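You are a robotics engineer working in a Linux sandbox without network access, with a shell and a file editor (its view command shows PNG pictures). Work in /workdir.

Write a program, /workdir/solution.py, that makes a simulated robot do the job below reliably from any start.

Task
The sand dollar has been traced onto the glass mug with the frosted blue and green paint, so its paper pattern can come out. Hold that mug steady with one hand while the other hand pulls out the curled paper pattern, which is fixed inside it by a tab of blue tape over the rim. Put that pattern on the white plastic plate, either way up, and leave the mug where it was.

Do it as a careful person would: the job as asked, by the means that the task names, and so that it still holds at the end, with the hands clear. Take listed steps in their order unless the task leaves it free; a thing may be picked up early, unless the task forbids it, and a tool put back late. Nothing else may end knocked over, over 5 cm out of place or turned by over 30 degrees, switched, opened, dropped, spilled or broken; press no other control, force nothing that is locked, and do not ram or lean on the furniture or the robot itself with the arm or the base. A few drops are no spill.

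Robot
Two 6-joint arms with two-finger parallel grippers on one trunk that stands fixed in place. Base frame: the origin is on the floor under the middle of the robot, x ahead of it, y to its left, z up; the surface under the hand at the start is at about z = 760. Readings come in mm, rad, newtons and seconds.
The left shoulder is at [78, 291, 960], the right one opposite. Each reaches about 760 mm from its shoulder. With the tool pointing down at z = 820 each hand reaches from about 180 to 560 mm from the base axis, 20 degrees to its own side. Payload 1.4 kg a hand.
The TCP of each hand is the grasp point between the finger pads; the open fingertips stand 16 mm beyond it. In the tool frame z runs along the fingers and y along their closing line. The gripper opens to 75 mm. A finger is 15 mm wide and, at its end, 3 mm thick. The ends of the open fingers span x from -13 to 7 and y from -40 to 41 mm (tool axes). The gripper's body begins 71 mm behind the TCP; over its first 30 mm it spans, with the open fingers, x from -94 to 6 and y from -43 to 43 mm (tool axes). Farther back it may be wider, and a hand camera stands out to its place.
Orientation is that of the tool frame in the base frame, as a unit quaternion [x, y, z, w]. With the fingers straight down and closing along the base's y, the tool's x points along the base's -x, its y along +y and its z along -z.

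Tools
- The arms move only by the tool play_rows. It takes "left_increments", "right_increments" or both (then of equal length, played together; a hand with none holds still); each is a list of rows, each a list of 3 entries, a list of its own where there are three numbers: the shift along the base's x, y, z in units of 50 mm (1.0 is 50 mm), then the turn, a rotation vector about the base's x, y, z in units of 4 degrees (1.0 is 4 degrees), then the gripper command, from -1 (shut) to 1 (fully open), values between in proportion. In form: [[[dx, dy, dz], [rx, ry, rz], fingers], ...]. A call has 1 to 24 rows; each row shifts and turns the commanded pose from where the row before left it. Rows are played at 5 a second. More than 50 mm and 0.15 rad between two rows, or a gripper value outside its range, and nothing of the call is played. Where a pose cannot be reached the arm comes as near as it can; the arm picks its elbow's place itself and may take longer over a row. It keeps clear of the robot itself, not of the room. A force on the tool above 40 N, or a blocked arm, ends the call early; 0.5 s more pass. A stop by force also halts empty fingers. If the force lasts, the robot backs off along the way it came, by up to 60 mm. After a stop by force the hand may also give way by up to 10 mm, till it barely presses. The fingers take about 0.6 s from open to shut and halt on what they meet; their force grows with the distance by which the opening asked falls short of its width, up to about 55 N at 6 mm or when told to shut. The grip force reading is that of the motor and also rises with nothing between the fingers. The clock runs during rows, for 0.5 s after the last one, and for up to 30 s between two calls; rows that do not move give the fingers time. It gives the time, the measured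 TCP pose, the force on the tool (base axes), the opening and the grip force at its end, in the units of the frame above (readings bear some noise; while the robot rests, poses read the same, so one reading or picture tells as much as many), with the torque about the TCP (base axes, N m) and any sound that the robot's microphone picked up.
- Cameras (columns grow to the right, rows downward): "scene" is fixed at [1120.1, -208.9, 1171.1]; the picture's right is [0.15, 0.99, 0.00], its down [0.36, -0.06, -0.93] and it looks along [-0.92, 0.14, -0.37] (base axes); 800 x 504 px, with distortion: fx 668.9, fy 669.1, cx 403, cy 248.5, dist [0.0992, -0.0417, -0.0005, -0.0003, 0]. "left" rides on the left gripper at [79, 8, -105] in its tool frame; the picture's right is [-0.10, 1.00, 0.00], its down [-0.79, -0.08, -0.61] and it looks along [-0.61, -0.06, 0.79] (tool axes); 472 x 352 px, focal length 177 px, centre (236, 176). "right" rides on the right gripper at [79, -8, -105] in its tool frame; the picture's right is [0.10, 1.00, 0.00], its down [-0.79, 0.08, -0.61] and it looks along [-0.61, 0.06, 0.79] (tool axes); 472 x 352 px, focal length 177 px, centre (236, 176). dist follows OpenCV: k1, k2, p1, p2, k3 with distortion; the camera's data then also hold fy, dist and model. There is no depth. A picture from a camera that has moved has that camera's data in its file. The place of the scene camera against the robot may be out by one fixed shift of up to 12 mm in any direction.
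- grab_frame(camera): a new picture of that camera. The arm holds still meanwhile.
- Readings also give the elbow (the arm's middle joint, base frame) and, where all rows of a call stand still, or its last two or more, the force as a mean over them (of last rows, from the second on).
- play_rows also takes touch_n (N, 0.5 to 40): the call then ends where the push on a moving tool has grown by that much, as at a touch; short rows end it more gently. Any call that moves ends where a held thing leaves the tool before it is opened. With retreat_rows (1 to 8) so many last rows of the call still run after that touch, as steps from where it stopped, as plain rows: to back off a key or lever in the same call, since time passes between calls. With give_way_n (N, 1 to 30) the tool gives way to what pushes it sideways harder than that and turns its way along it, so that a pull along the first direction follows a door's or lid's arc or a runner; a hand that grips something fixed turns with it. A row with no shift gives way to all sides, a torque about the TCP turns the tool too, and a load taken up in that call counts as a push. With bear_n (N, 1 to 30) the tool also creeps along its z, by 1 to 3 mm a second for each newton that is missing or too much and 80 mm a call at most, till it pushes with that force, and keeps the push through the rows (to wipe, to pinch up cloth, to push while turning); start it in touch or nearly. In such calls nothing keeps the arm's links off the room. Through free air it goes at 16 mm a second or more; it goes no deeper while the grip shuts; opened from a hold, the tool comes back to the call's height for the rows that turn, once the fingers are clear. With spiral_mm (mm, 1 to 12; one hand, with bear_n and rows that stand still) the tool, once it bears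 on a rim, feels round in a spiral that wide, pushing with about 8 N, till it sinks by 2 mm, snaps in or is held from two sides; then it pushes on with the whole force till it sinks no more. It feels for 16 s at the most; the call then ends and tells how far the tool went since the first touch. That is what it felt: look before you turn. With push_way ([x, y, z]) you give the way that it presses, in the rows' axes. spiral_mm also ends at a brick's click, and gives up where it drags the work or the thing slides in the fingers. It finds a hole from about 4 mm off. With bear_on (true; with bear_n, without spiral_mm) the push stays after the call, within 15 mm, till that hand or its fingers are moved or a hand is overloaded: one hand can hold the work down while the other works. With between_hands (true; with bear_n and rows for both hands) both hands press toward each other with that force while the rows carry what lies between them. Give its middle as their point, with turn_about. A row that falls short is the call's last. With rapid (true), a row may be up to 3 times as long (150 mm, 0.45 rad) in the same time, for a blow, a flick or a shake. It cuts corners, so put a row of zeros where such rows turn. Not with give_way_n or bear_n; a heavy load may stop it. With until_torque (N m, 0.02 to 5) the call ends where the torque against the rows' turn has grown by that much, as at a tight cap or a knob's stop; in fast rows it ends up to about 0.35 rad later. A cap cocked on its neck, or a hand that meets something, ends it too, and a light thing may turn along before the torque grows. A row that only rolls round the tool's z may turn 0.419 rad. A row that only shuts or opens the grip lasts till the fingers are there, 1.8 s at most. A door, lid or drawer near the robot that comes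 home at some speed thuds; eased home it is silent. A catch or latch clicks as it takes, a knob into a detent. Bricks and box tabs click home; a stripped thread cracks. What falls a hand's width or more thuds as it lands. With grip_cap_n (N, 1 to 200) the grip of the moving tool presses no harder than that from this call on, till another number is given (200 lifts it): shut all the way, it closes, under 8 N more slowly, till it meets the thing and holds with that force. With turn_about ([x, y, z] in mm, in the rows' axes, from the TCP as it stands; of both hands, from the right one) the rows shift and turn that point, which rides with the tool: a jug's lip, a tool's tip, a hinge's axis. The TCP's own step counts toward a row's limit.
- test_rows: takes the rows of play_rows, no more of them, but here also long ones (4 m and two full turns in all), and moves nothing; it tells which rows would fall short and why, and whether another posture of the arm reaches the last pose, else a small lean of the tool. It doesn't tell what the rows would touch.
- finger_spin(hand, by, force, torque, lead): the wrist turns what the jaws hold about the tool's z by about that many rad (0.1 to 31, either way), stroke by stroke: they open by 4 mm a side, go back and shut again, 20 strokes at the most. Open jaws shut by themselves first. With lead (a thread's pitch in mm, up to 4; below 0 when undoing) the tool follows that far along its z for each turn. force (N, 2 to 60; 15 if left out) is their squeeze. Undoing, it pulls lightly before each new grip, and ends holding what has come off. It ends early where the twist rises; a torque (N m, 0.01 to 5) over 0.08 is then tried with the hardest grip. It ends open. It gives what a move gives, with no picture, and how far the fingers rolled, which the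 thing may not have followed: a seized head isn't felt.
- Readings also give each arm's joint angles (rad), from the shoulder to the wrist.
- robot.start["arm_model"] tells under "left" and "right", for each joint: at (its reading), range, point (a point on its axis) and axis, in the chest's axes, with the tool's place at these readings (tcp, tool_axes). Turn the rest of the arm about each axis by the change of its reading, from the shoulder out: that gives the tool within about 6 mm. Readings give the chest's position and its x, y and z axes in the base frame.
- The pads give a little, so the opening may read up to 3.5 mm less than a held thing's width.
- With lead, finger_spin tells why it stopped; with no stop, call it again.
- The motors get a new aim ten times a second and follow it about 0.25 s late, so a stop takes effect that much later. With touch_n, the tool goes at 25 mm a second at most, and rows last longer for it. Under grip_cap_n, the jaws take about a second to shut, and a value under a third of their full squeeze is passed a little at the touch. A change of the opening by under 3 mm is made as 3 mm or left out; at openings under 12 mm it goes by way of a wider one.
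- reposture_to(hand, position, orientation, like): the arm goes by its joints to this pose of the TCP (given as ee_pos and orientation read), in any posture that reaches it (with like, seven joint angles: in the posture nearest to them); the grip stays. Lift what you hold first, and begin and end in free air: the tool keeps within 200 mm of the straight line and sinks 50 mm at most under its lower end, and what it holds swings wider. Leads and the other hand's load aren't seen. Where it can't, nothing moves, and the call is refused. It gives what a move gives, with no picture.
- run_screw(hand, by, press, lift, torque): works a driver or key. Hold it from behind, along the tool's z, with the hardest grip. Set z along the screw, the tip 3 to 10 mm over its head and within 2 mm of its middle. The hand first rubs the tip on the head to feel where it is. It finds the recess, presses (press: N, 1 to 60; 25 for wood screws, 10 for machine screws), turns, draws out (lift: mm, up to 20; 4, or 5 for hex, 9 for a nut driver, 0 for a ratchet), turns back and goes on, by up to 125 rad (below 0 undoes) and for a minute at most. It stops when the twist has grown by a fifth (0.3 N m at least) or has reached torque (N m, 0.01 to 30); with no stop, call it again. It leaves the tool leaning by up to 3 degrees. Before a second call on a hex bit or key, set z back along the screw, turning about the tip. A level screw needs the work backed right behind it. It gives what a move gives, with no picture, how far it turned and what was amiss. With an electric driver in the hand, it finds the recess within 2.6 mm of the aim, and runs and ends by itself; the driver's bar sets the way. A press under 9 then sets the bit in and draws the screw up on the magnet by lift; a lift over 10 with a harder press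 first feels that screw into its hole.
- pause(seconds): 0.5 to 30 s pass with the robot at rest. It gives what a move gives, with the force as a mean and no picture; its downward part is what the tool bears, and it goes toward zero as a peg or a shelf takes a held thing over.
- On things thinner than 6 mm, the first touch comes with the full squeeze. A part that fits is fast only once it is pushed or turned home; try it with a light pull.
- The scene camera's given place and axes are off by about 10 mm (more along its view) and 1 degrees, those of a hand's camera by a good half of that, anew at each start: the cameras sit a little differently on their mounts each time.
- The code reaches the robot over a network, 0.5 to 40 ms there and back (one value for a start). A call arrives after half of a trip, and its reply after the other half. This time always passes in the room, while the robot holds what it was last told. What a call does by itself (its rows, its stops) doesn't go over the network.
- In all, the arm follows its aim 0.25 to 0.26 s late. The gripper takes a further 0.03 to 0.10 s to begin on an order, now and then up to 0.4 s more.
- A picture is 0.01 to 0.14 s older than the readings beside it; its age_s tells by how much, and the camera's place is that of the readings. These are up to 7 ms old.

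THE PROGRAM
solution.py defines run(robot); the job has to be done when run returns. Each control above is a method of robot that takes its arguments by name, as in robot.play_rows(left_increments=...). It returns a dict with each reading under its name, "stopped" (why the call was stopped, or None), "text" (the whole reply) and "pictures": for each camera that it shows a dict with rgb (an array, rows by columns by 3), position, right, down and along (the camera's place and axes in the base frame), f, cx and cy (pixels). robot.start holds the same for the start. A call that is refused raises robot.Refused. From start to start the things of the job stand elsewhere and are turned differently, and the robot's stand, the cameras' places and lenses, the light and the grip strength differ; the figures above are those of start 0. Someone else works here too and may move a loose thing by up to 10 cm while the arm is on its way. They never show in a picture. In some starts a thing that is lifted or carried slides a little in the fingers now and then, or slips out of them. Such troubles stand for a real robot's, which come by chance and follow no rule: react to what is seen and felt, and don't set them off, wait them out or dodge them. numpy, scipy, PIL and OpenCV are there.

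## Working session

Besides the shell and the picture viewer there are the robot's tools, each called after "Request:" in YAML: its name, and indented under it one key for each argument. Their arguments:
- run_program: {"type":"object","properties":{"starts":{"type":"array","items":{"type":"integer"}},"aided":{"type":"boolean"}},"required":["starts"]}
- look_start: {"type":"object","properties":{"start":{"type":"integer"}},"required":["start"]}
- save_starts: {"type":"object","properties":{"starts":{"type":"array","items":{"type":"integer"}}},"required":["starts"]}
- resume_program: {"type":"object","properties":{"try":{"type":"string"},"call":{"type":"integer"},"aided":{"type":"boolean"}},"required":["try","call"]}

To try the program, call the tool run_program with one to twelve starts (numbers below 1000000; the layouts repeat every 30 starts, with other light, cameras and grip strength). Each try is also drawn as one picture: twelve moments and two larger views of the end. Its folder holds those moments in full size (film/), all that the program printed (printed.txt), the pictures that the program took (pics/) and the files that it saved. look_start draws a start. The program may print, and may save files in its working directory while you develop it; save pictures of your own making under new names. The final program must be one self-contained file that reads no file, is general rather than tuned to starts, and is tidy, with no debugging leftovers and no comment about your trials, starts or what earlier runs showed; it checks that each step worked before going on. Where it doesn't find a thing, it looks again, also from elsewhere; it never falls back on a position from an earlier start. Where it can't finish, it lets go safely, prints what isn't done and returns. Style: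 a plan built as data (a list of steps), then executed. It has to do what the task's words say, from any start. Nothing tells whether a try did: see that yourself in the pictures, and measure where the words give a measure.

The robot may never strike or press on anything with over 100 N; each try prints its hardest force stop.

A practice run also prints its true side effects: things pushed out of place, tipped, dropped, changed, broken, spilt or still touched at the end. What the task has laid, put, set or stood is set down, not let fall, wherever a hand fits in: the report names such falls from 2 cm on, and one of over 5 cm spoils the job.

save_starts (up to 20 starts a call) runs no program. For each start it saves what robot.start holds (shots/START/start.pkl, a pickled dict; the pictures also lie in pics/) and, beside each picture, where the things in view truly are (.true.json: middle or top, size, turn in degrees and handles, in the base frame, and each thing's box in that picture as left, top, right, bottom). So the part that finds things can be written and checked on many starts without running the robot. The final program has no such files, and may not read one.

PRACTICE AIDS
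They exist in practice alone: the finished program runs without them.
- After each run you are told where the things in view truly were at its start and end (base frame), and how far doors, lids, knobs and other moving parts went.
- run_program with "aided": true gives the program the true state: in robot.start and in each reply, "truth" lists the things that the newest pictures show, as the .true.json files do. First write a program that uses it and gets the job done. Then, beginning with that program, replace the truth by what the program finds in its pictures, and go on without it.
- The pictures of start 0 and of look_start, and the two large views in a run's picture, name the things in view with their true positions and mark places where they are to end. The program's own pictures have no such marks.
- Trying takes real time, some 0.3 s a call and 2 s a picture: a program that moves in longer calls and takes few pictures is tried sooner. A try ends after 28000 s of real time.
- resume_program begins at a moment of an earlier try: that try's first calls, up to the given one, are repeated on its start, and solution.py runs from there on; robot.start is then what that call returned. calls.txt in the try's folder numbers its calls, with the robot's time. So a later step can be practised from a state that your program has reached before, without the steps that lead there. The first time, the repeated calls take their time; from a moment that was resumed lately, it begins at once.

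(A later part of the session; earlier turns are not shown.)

View /workdir/tmp/mug0.png

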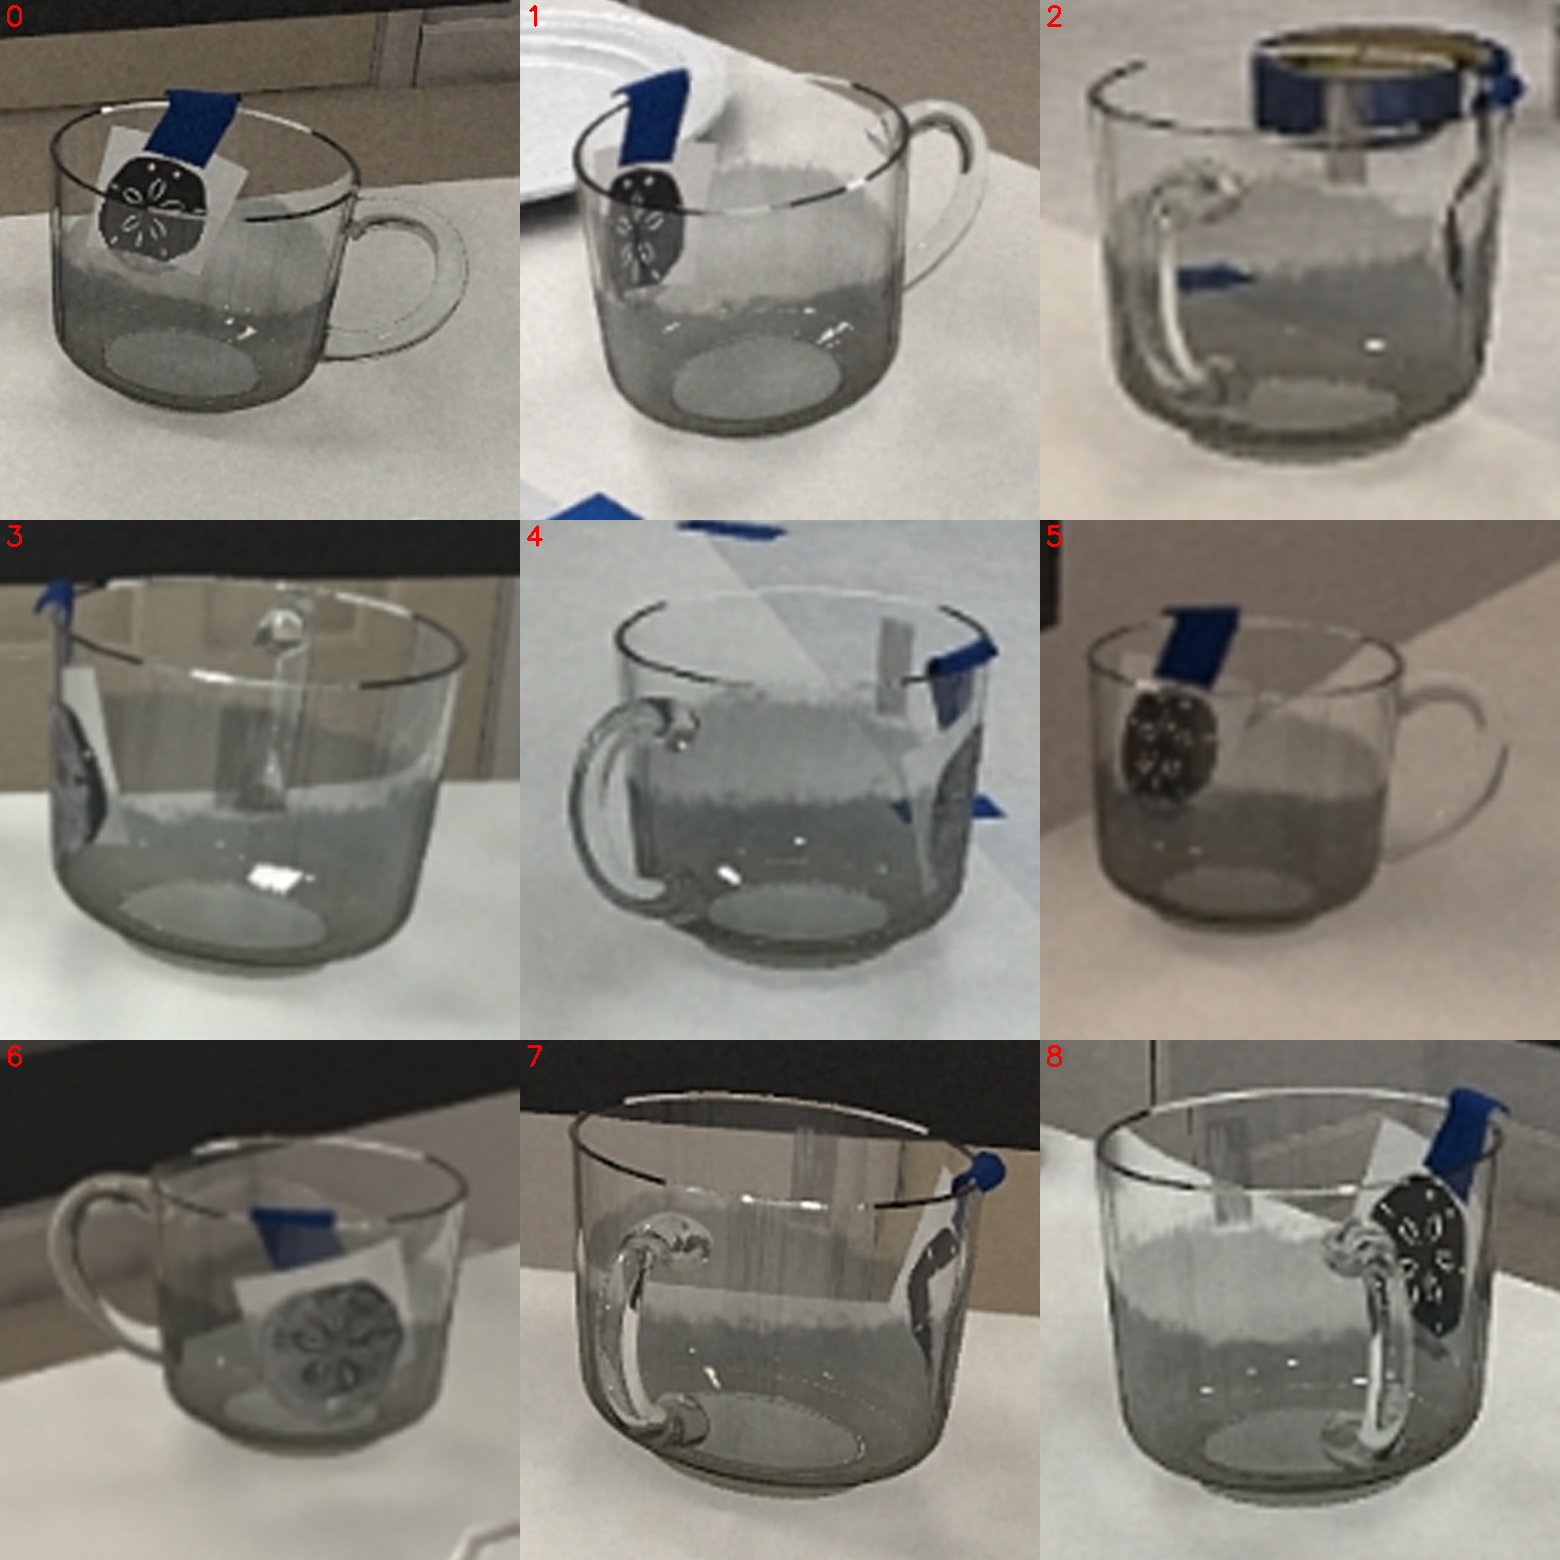

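View /workdir/tmp/mug9.png

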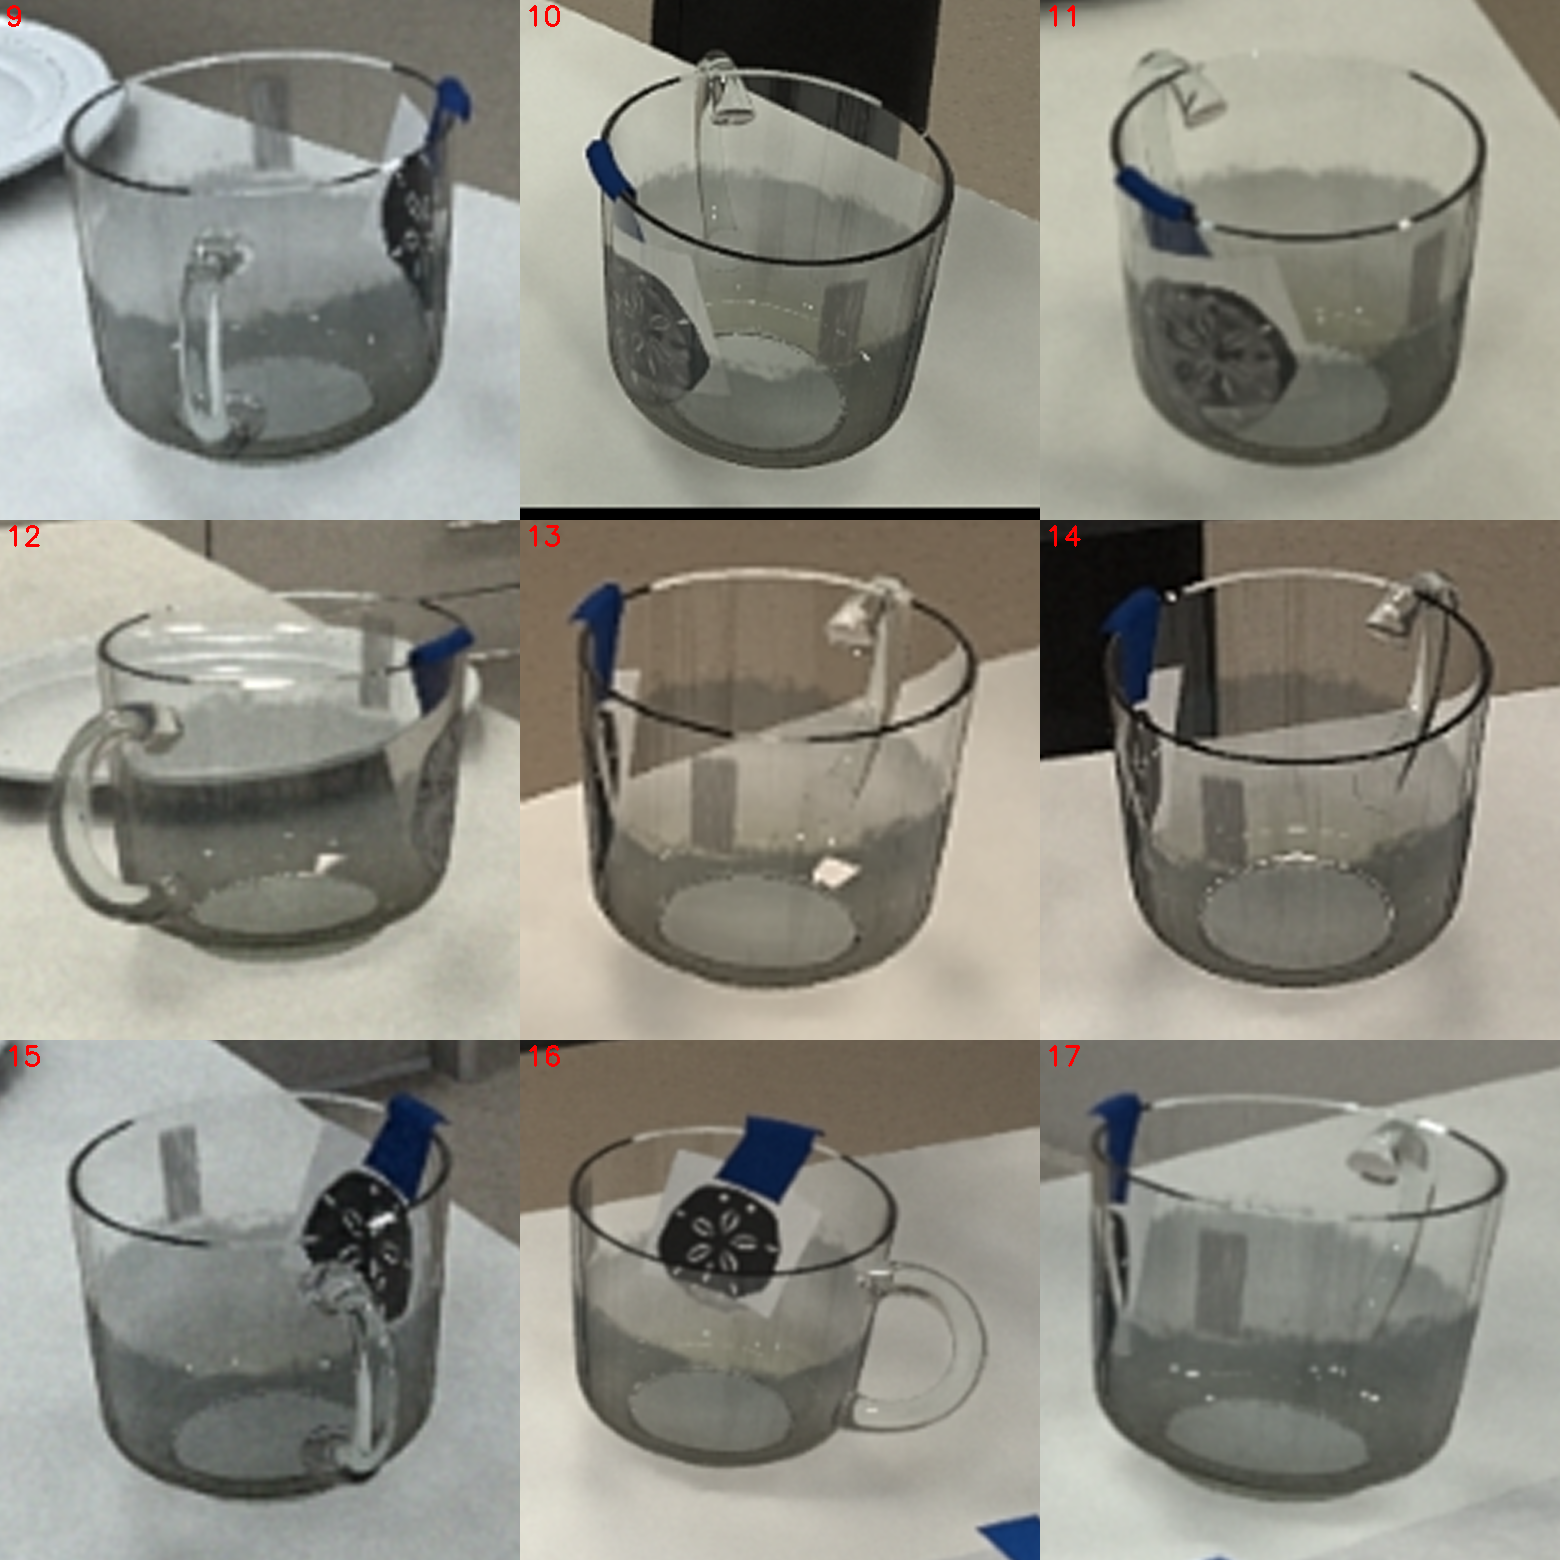

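```bash
cd /workdir; cat > tmp/lib0.py <<'E'
import numpy as np, pickle, math
from scipy.spatial.transform import Rotation as Rot
def pose(r,h): return np.array(r[h+'_ee_pos'],float), Rot.from_quat(r[h+'_orientation']).as_matrix()
def down(yaw):
    # tool down, camera behind, facing yaw (deg)
    return Rot.from_euler('z',yaw,degrees=True).as_matrix()@np.diag([-1.,1,-1])
class B:
    def __init__(s,robot):
        s.robot=robot; s.r=robot.start; s.g={'left':1.,'right':1.}; s.log=[]
        s.cmd={h:pose(s.r,h) for h in s.g}
    def play(s,**kw):
        s.r=s.robot.play_rows(**kw); return s.r
    def move(s,h,p,R,g=None,step=40,rstep=0.13,still=0,**kw):
        if g is not None: s.g[h]=g
        p=np.array(p,float)
        p0,R0=s.cmd[h]
        d=p-p0; rv=Rot.from_matrix(R@R0.T).as_rotvec()
        n=max(1,int(math.ceil(max(np.linalg.norm(d)/step,np.linalg.norm(rv)/rstep))))
        rows=[[list(d/n/50),list(np.degrees(rv)/n/4),s.g[h]]]*n+[[[0,0,0],[0,0,0],s.g[h]]]*still
        for i in range(0,len(rows),24):
            s.play(**{h+'_increments':rows[i:i+24]},**kw)
            if s.r['stopped']: print('STOP',s.r['stopped']); break
        s.cmd[h]=(p,R)
        pm,Rm=pose(s.r,h)
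        print(h,'t',s.r['time_s'],'err',np.round(pm-p,1),np.round(np.degrees(Rot.from_matrix(Rm@R.T).as_rotvec()),1),'F',s.r[h+'_force'],'w',s.r[h+'_width'],'q',s.r[h+'_joint angles'],list(s.r.get('pictures',{})))
        return s.r
    def snap(s,c,tag=''):
        r=s.robot.grab_frame(camera=c)
        s.log.append((tag,c,r,{k:v for k,v in s.r.items() if k!='pictures'}))
        return r
    def save(s): pickle.dump(s.log,open('log.pkl','wb'))
E
cat tmp/lib0.py > solution.py; cat >> solution.py <<'E'
def run(robot):
    b=B(robot)
    print(robot.start['truth'])
    T={t['name']:t for t in robot.start['truth']}
    m=T['painted glass mug']; yaw=np.radians(m['yaw'])
    c=np.array(m['centre'][:2])+20.5*np.array([np.cos(yaw),np.sin(yaw)])
    b.move('right',[300,-300,1000],down(0))
    print(b.r['text'])
    r=b.snap('scene'); print({k:v for k,v in r.items() if k!='pictures'})
    for yw,back,z in [(0,0,940),(0,-40,900),(0,-80,890),(-45,-60,890),(-90,-60,890),(-90,-20,890),(-130,-40,890),(-130,0,890),(45,-50,890),(70,-20,890)]:
        u=np.array([np.cos(np.radians(yw)),np.sin(np.radians(yw))])
        p=c-back*u*0.8
        b.move('left',[p[0],p[1],z],down(yw))
        b.snap('left',f'{yw} {back} {z}')
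        if yw in (0,-90): b.snap('scene')
    b.move('left',[300,250,1000],down(0))
    b.save()
E
```

```text
(no output)
```

Request:
run_program:
  starts: [0]
  aided: true

```text
start 0: the program ran to its end; ended at 21 s after 28 calls; force stops 0; side effects: none; picture: runs/003_start0/film.png
truly, at the start (base frame, mm): painted glass mug middle [465.0, 138.0, 807.0], turned -123.0 degrees; taped pattern middle [412.0, 130.0, 822.0], turned -123.0 degrees; plastic plate middle [413.0, -216.0, 769.0], turned -47.0 degrees
truly, at the end (base frame, mm): painted glass mug middle [465.0, 138.0, 807.0], turned -123.0 degrees; taped pattern middle [412.0, 130.0, 822.0], turned -123.0 degrees; plastic plate middle [413.0, -216.0, 769.0], turned -47.0 degrees; mixing cup middle [670.0, -385.0, 780.0], turned -90.0 degrees; stirring stick middle [620.0, -500.0, 761.0], turned -84.0 degrees
 0.0
right_joint angles: [0.005, 0.054, 0.0, 1.696, 1.391, 1.576, 0.007]
right_elbow: [94.0, -300.1, 1224.0]
right joints allow a turn about the tool's z of: [2.094, -2.094]
chest position: [-0.0, -0.2, 960.0]
chest axes: [[1.0, 0.0, 0.0], [0.0, 1.0, 0.0], [0.0, 0.0, 1.0]]
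{'stopped': None, 'text': 'taken', 'taken': '', 'truth': [{'name': 'painted glass mug', 'centre': [465.0, 138.0, 807.0], 'size': [153.0, 112.0, 94.0], 'yaw': -123.0, 'tilt': 0, 'foot_top_z': [760.0, 854.0]}, {'name': 'taped pattern', 'centre': [412.0, 130.0, 822.0], 'size': [56.0, 41.0, 77.0], 'yaw': -123.0, 'tilt': 0, 'foot_top_z': [783.0, 860.0]}, {'name': 'plastic plate', 'centre': [413.0, -216.0, 769.0], 'size': [208.0, 208.0, 19.0], 'yaw': -47.0, 'tilt': 0, 'foot_top_z': [760.0, 779.0]}, {'name': 'mixing cup', 'centre': [670.0, -385.0, 780.0], 'size': [44.0, 44.0, 40.0], 'yaw': -90.0, 'tilt': 0, 'foot_top_z': [760.0, 800.0]}, {'name': 'stirring stick', 'centre': [620.0, -500.0, 761.0], 'size': [114.0, 9.0, 3.0], 'yaw': -84.0, 'tilt': 0, 'foot_top_z': [760.0, 763.0]}]}
left t 3.1 err [-1.5 -0.4  4.7] [-0.3 -0.9  0.2] F [-10.7, 3.8, -3.7] w 75.0 q [0.391, 0.869, 0.0, 0.721, 1.534, 1.573, 0.394] []
left t 4.0 err [-13.   -0.3  15.1] [-0.1 -0.5  0.2] F [5.4, -3.5, 1.5] w 75.0 q [0.375, 1.0, 0.0, 0.597, 1.536, 1.573, 0.379] []
left t 4.8 err [-42.   -0.9  23.6] [-0.1 -0.6  0.1] F [-9.7, 2.9, -2.4] w 75.0 q [0.374, 1.023, 0.0, 0.562, 1.546, 1.573, 0.377] []
left t 6.7 err [-41.7   3.1  15. ] [-0.2  0.4  0.7] F [10.9, -5.3, 1.8] w 75.0 q [0.52, 0.937, 0.0, 0.759, 1.45, 1.566, -0.253] []
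left t 8.6 err [-39.8   3.1  15.7] [-0.2  0.8  0.6] F [4.8, -4.0, 1.3] w 75.0 q [0.644, 0.723, 0.0, 1.134, 1.293, 1.56, -0.915] []
left t 9.4 err [-41.4   1.1  16.1] [-0.2  0.6  0.4] F [7.0, -5.2, 1.0] w 75.0 q [0.59, 0.634, 0.0, 1.281, 1.232, 1.562, -0.974] []
left t 11.1 err [-39.3   3.3  16.6] [0.  0.8 0.7] F [1.5, -0.4, -0.2] w 75.0 q [0.651, 0.473, 0.0, 1.529, 1.15, 1.564, -1.606] []
left t 11.8 err [-42.3   3.6  16.1] [0.2 1.  0.5] F [-0.9, -0.4, -1.3] w 75.0 q [0.572, 0.476, 0.0, 1.525, 1.154, 1.564, -1.689] []
left t 17.1 err [-40.6   0.8  16.3] [ 0.1 -0.1 -0.5] F [8.2, -3.1, 1.1] w 75.0 q [0.283, 0.646, 0.0, 1.262, 1.236, 1.574, 1.059] []
left t 18.5 err [-39.2   3.4  17.1] [ 0.4  0.2 -0.1] F [4.8, -1.5, 0.8] w 75.0 q [0.311, 0.499, 0.0, 1.487, 1.159, 1.578, 1.532] []
left t 21.1 err [-37.4   1.5  19.4] [-0.2 -0.7  0.1] F [4.9, -1.0, 3.7] w 75.0 q [0.194, -0.08, 0.0, 1.744, 1.466, 1.569, 0.195] []
```

```bash
cd /workdir; ls runs/003_start0 runs/003_start0/*/; head -30 runs/003_start0/printed.txt | cut -c1-300; cat runs/003_start0/calls.txt | cut -c1-200 | head; cat > tmp/c.py <<'E'
import pickle,sys,numpy as np,cv2
L=pickle.load(open(sys.argv[1]+'/log.pkl','rb'))
ims=[]
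for tag,c,r,rd in L:
    if c!='scene':
        im=cv2.resize(r['pictures'][c]['rgb'],None,fx=1.5,fy=1.5,interpolation=cv2.INTER_CUBIC)
        cv2.putText(im,tag,(5,25),0,0.8,(255,0,0),2); ims.append(im)
for j in range(0,len(ims),6):
    tt=ims[j:j+6]
    while len(tt)<6: tt.append(tt[0]*0)
    cv2.imwrite(f'tmp/v{j}.png',np.vstack([np.hstack(tt[i:i+2]) for i in (0,2,4)])[:,:,::-1])
E
python3 tmp/c.py runs/003_start0
```

```text
runs/003_start0:
calls.txt
film
film.png
log.pkl
pics
printed.txt
solution.py

runs/003_start0/film/:
00_0s.png
01_2s.png
02_2s.png
03_3s.png
04_4s.png
05_5s.png
06_5s.png
07_9s.png
08_9s.png
09_17s.png
10_17s.png
11_21s.png

runs/003_start0/pics/:
000_left.json
000_left.png
000_right.json
000_right.png
000_scene.json
000_scene.png
002_scene.json
002_scene.png
004_left.json
004_left.png
005_scene.json
005_scene.png
007_left.json
007_left.png
008_scene.json
008_scene.png
010_left.json
010_left.png
011_scene.json
011_scene.png
013_left.json
013_left.png
015_left.json
015_left.png
016_scene.json
016_scene.png
018_left.json
018_left.png
019_scene.json
019_scene.png
021_left.json
021_left.png
023_left.json
023_left.png
026_left.json
026_left.png
028_left.json
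028_left.png
[{'name': 'painted glass mug', 'centre': [465.0, 138.0, 807.0], 'size': [153.0, 112.0, 94.0], 'yaw': -123.0, 'tilt': 0, 'foot_top_z': [760.0, 854.0]}, {'name': 'taped pattern', 'centre': [412.0, 130.0, 822.0], 'size': [56.0, 41.0, 77.0], 'yaw': -123.0, 'tilt': 0, 'foot_top_z': [783.0, 860.0]}, {'nam
right t 1.6 err [ 1.9  0.4 -1.7] [-0.2  0.  -0.1] F [3.5, 0.7, 1.1] w 75.0 q [0.005, 0.054, 0.0, 1.696, 1.391, 1.576, 0.007] []
time_s: 1.6
left_ee_pos: [288.6, 169.8, 991.7]
left_orientation: [0.001, 1.0, 0.003, 0.001]
left_force: [0.5, 0.6, -0.3]
left_torque: [0.0, -0.02, 0.0]
left_width: 75.0
left_grip_force: 0.2
left_joint angles: [0.449, 0.115, 0.0, 1.656, 1.37, 1.576, 0.447]
left_elbow: [104.8, 278.0, 1222.0]
right_ee_pos: [301.9, -299.6, 998.3]
right_orientation: [0.001, 1.0, -0.002, 0.0]
right_force: [3.5, 0.7, 1.1]
right_torque: [-0.06, -0.05, -0.05]
right_width: 75.0
right_grip_force: 0.0
right_joint angles: [0.005, 0.054, 0.0, 1.696, 1.391, 1.576, 0.007]
right_elbow: [94.0, -300.1, 1224.0]
right joints allow a turn about the tool's z of: [2.094, -2.094]
chest position: [-0.0, -0.2, 960.0]
chest axes: [[1.0, 0.0, 0.0], [0.0, 1.0, 0.0], [0.0, 0.0, 1.0]]
{'stopped': None, 'text': 'taken', 'taken': '', 'truth': [{'name': 'painted glass mug', 'centre': [465.0, 138.0, 807.0], 'size': [153.0, 112.0, 94.0], 'yaw': -123.0, 'tilt': 0, 'foot_top_z': [760.0, 854.0]}, {'name': 'taped pattern', 'centre': [412.0, 130.0, 822.0], 'size': [56.0, 41.0, 77.0], 'yaw'
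left t 3.1 err [-1.5 -0.4  4.7] [-0.3 -0.9  0.2] F [-10.7, 3.8, -3.7] w 75.0 q [0.391, 0.869, 0.0, 0.721, 1.534, 1.573, 0.394] []
left t 4.0 err [-13.   -0.3  15.1] [-0.1 -0.5  0.2] F [5.4, -3.5, 1.5] w 75.0 q [0.375, 1.0, 0.0, 0.597, 1.536, 1.573, 0.379] []
left t 4.8 err [-42.   -0.9  23.6] [-0.1 -0.6  0.1] F [-9.7, 2.9, -2.4] w 75.0 q [0.374, 1.023, 0.0, 0.562, 1.546, 1.573, 0.377] []
left t 6.7 err [-41.7   3.1  15. ] [-0.2  0.4  0.7] F [10.9, -5.3, 1.8] w 75.0 q [0.52, 0.937, 0.0, 0.759, 1.45, 1.566, -0.253] []
left t 8.6 err [-39.8   3.1  15.7] [-0.2  0.8  0.6] F [4.8, -4.0, 1.3] w 75.0 q [0.644, 0.723, 0.0, 1.134, 1.293, 1.56, -0.915] []
left t 9.4 err [-41.4   1.1  16.1] [-0.2  0.6  0.4] F [7.0, -5.2, 1.0] w 75.0 q [0.59, 0.634, 0.0, 1.281, 1.232, 1.562, -0.974] []
left t 11.1 err [-39.3   3.3  16.6] [0.  0.8 0.7] F [1.5, -0.4, -0.2] w 75.0 q [0.651, 0.473, 0.0, 1.529, 1.15, 1.564, -1.606] []
1 1.6 s play_rows
2 1.6 s grab_frame
3 3.1 s play_rows
4 3.1 s grab_frame
5 3.1 s grab_frame
6 4.0 s play_rows
7 4.0 s grab_frame
8 4.0 s grab_frame
9 4.8 s play_rows
10 4.8 s grab_frame
```

View /workdir/tmp/v0.png

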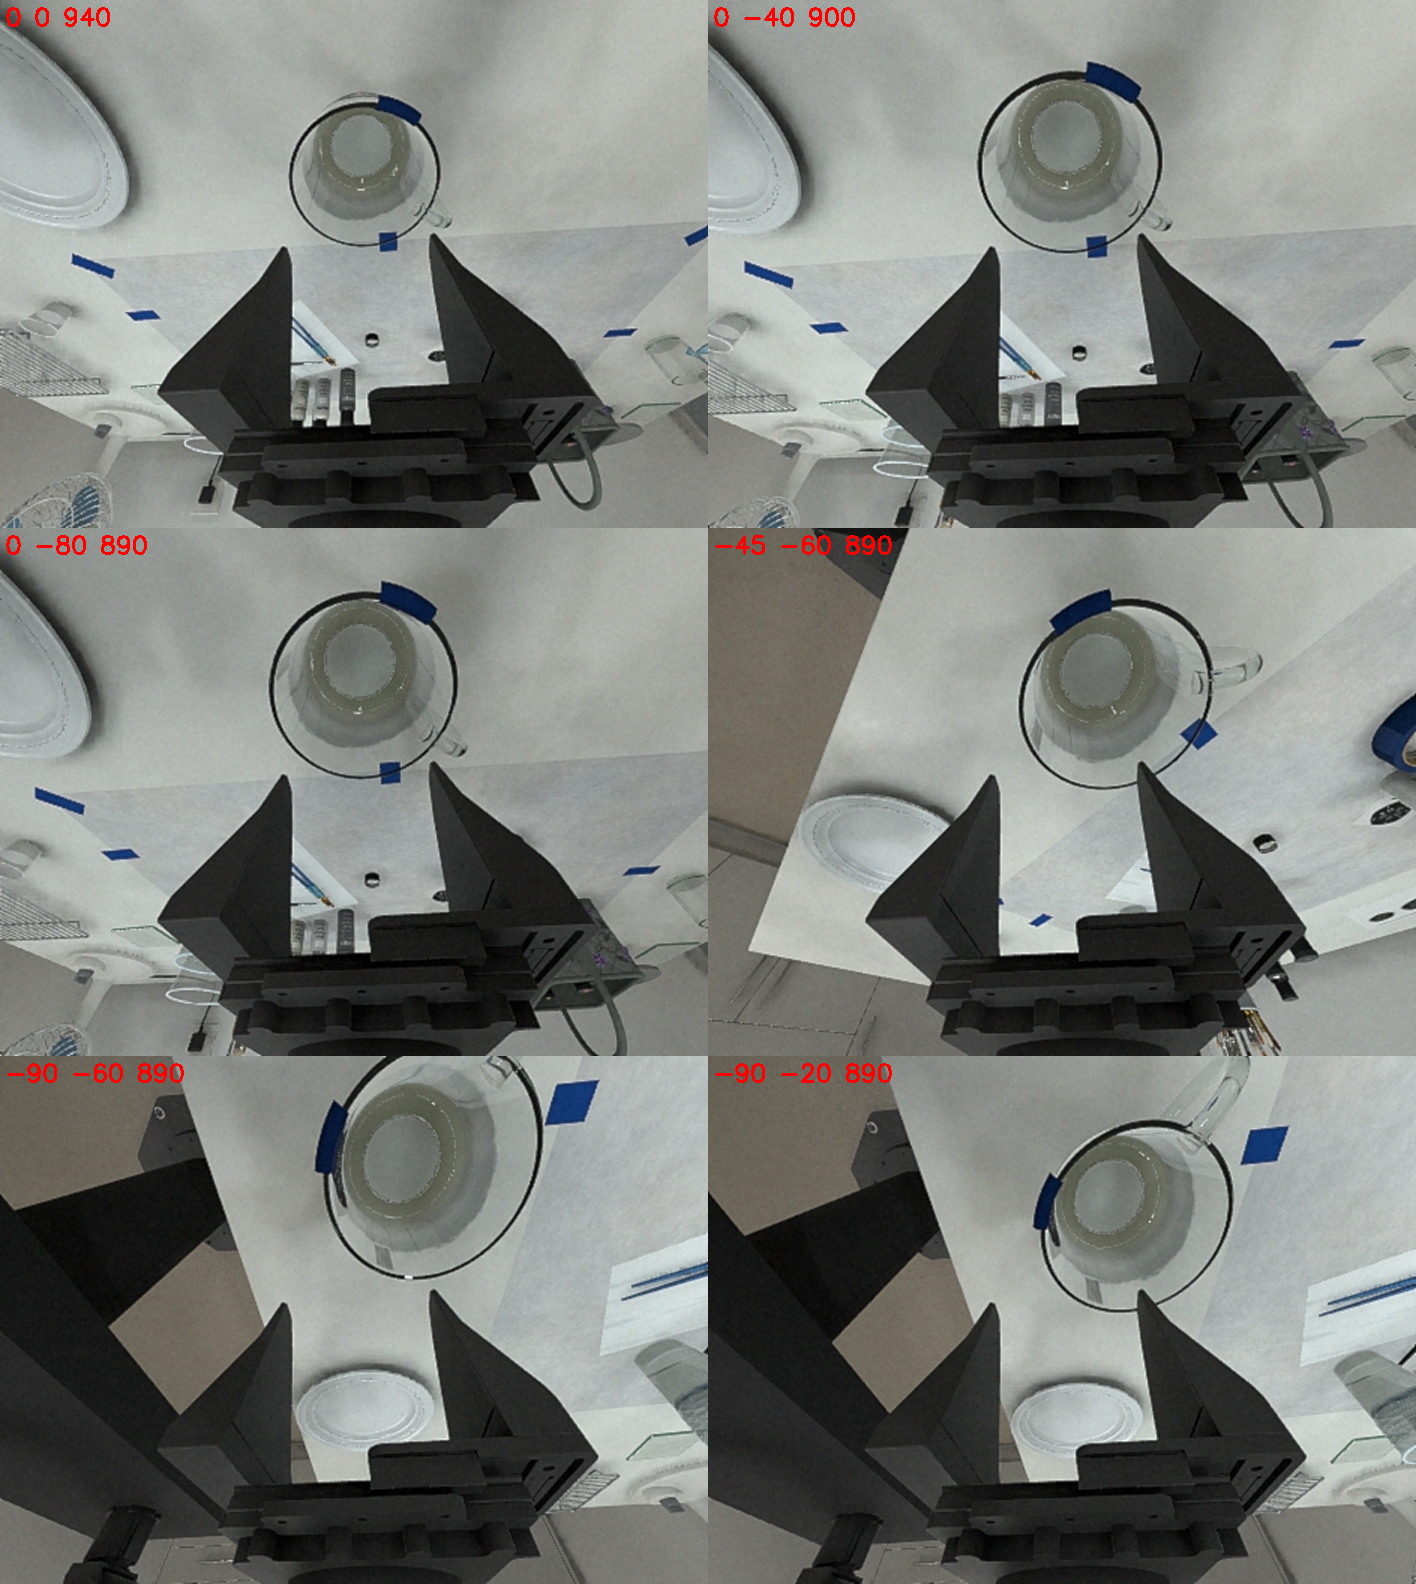

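```bash
cd /workdir; cat > tmp/d.py <<'E'
import pickle,sys,numpy as np,cv2
L=pickle.load(open(sys.argv[1]+'/log.pkl','rb'))
ims=[]
for tag,c,r,rd in L:
    if c!='scene':
        p=r['pictures'][c]
        P=np.array([410,135,835.])-p['position']
        u=p['cx']+p['f']*P@p['right']/(P@p['along']); v=p['cy']+p['f']*P@p['down']/(P@p['along'])
        k=5.
        M=np.array([[k,0,260-k*u],[0,k,260-k*v]])
        im=cv2.warpAffine(p['rgb'],M,(520,520),flags=cv2.INTER_CUBIC)
        cv2.putText(im,tag,(5,25),0,0.8,(255,0,0),2); ims.append(im)
ims=ims[1:]
cv2.imwrite(f'tmp/z.png',np.vstack([np.hstack(ims[i:i+3]) for i in (0,3,6)])[:,:,::-1])
E
python3 tmp/d.py runs/003_start0
```

```text
(no output)
```

View /workdir/tmp/z.png

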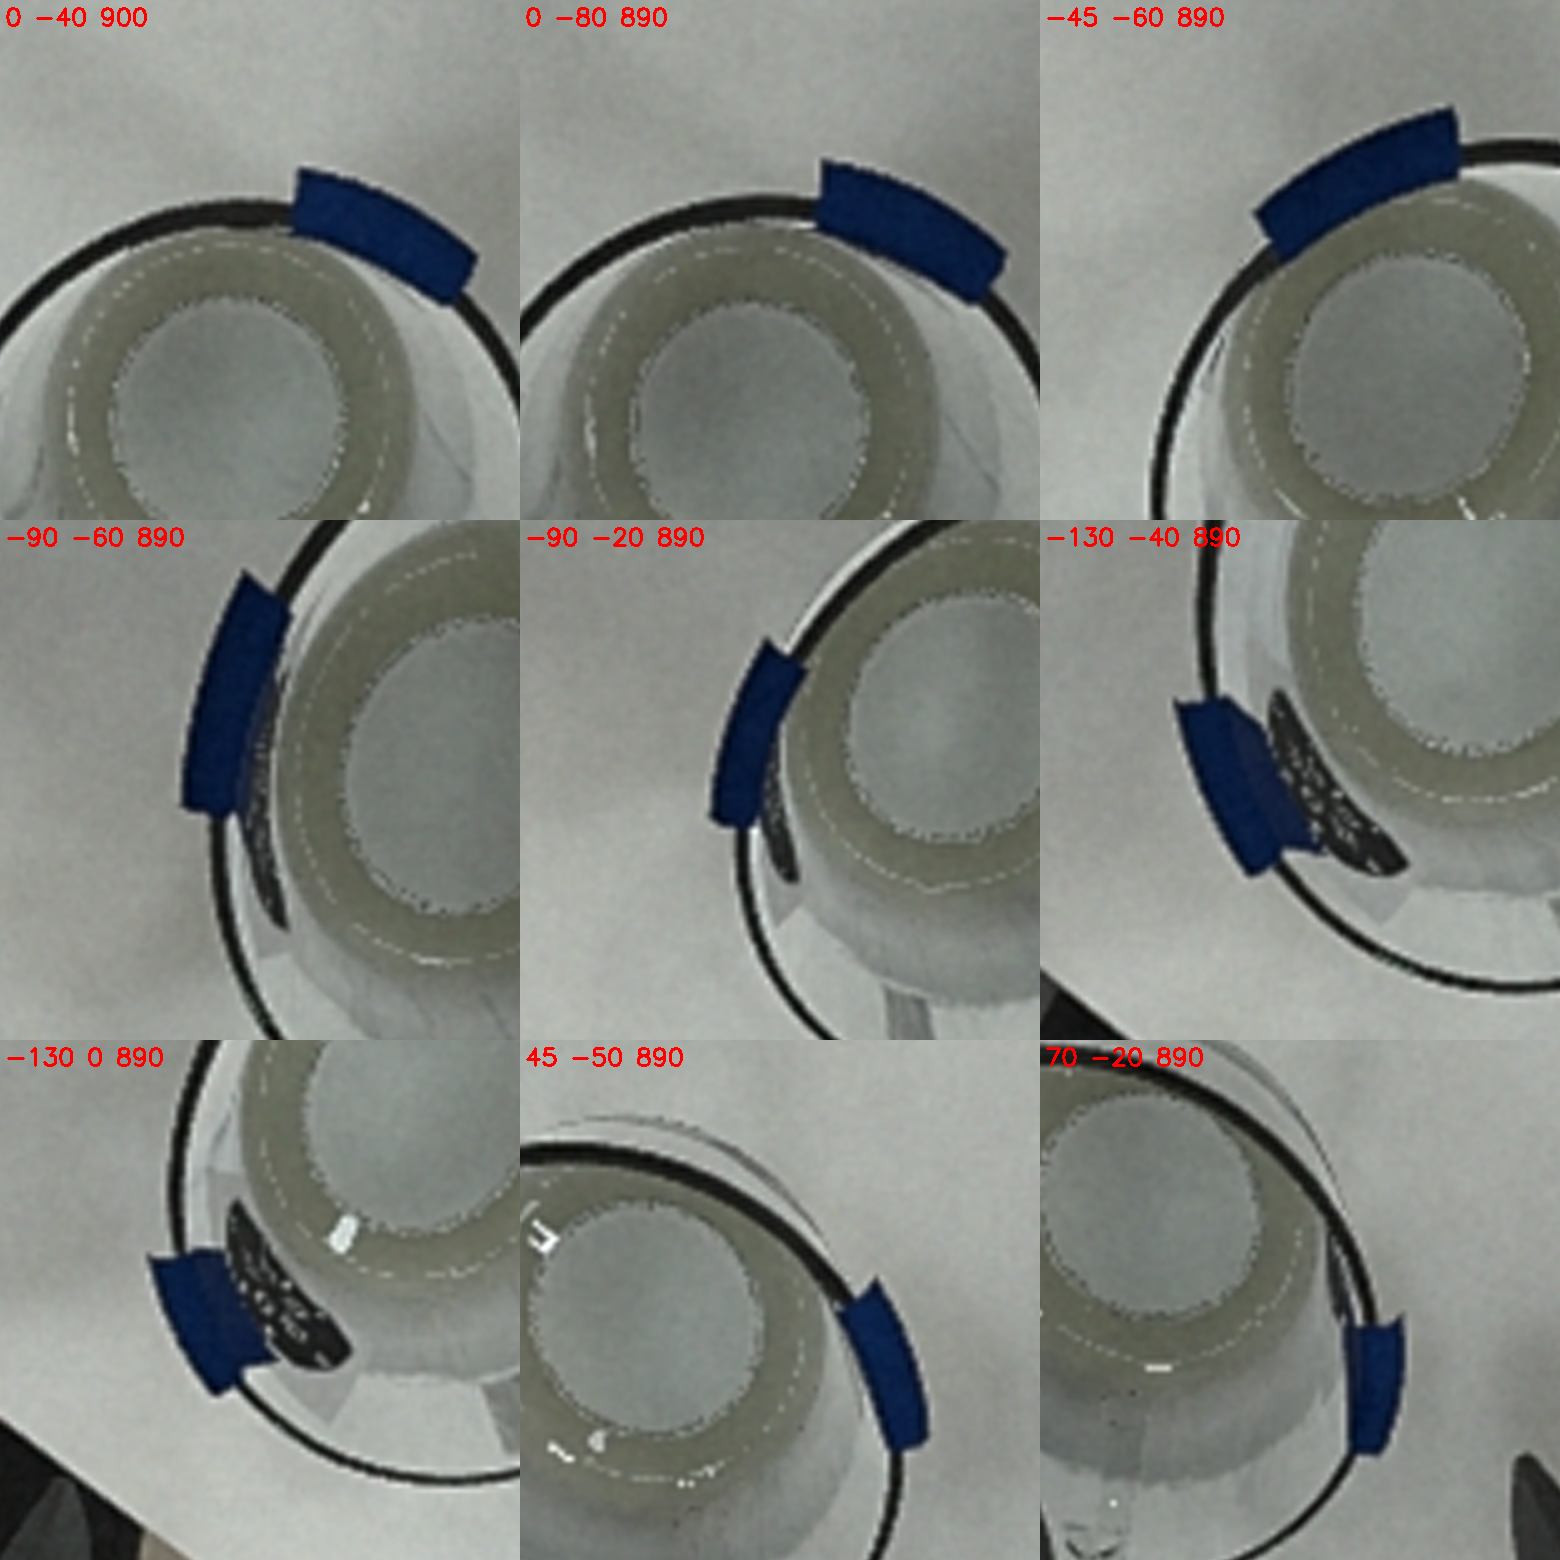

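View /workdir/runs/003_start0/film.png

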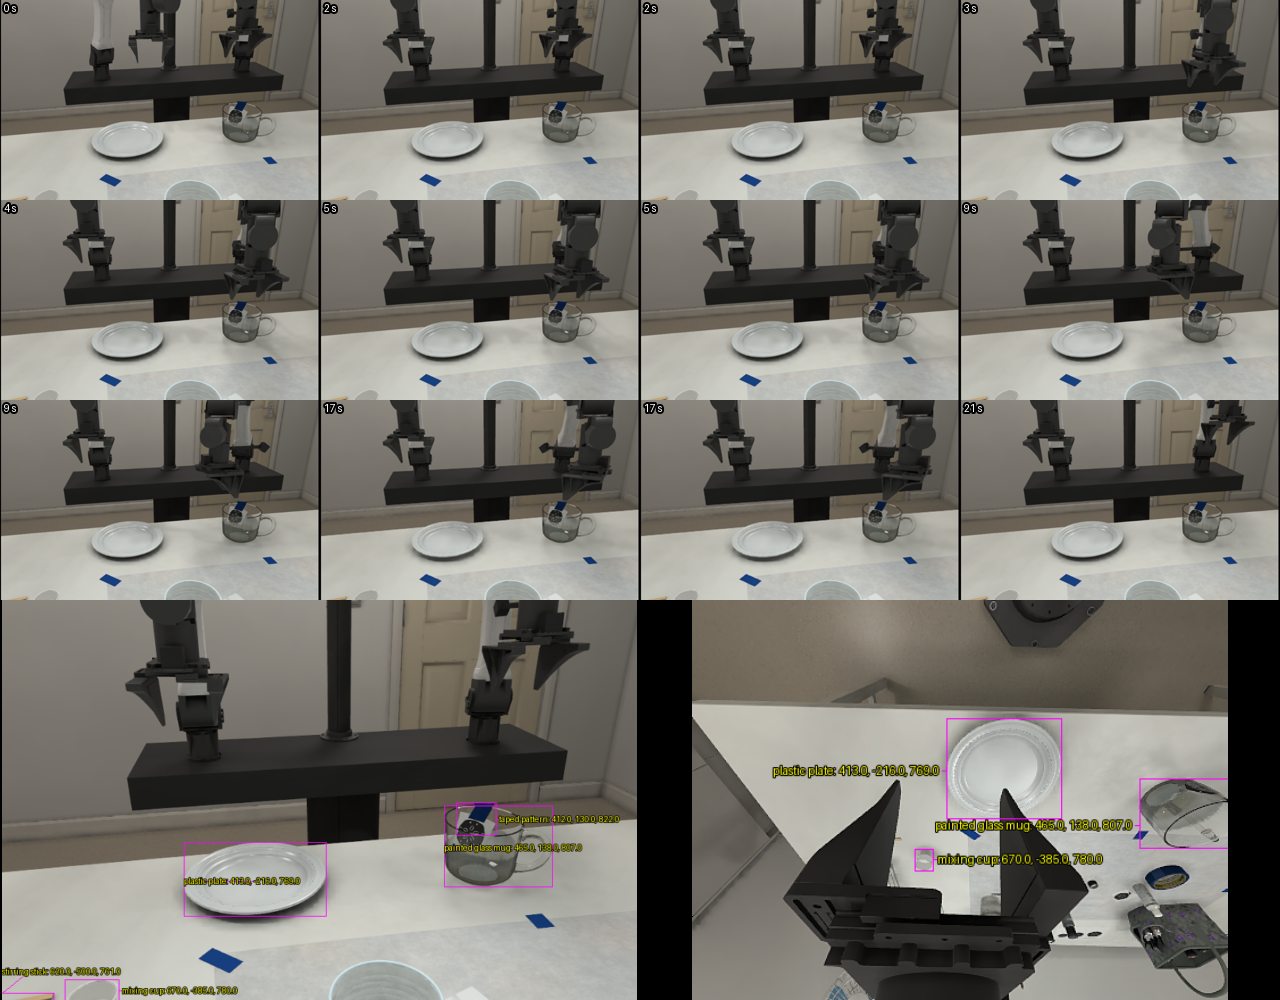

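```bash
cd /workdir; cat > tmp/e.py <<'E'
import pickle,sys,numpy as np,cv2
for h in ['left','right']:
    ims=[pickle.load(open(f'shots/{s}/start.pkl','rb'))['pictures'][h]['rgb'] for s in range(30)]
    cv2.imwrite(f'tmp/{h}_all.png',np.vstack([np.hstack(ims[i:i+4]) for i in (0,4,8,12)])[:,:,::-1])
    m=np.mean([(im.mean(2)<75)*255. for im in ims],0)
    cv2.imwrite(f'tmp/{h}_mean.png',cv2.resize(m,None,fx=2,fy=2).astype(np.uint8))
a=np.hstack([cv2.imread(f'tmp/{h}_mean.png') for h in ['left','right']]); cv2.imwrite('tmp/mean.png',a)
E
python3 tmp/e.py
```

```text
(no output)
```

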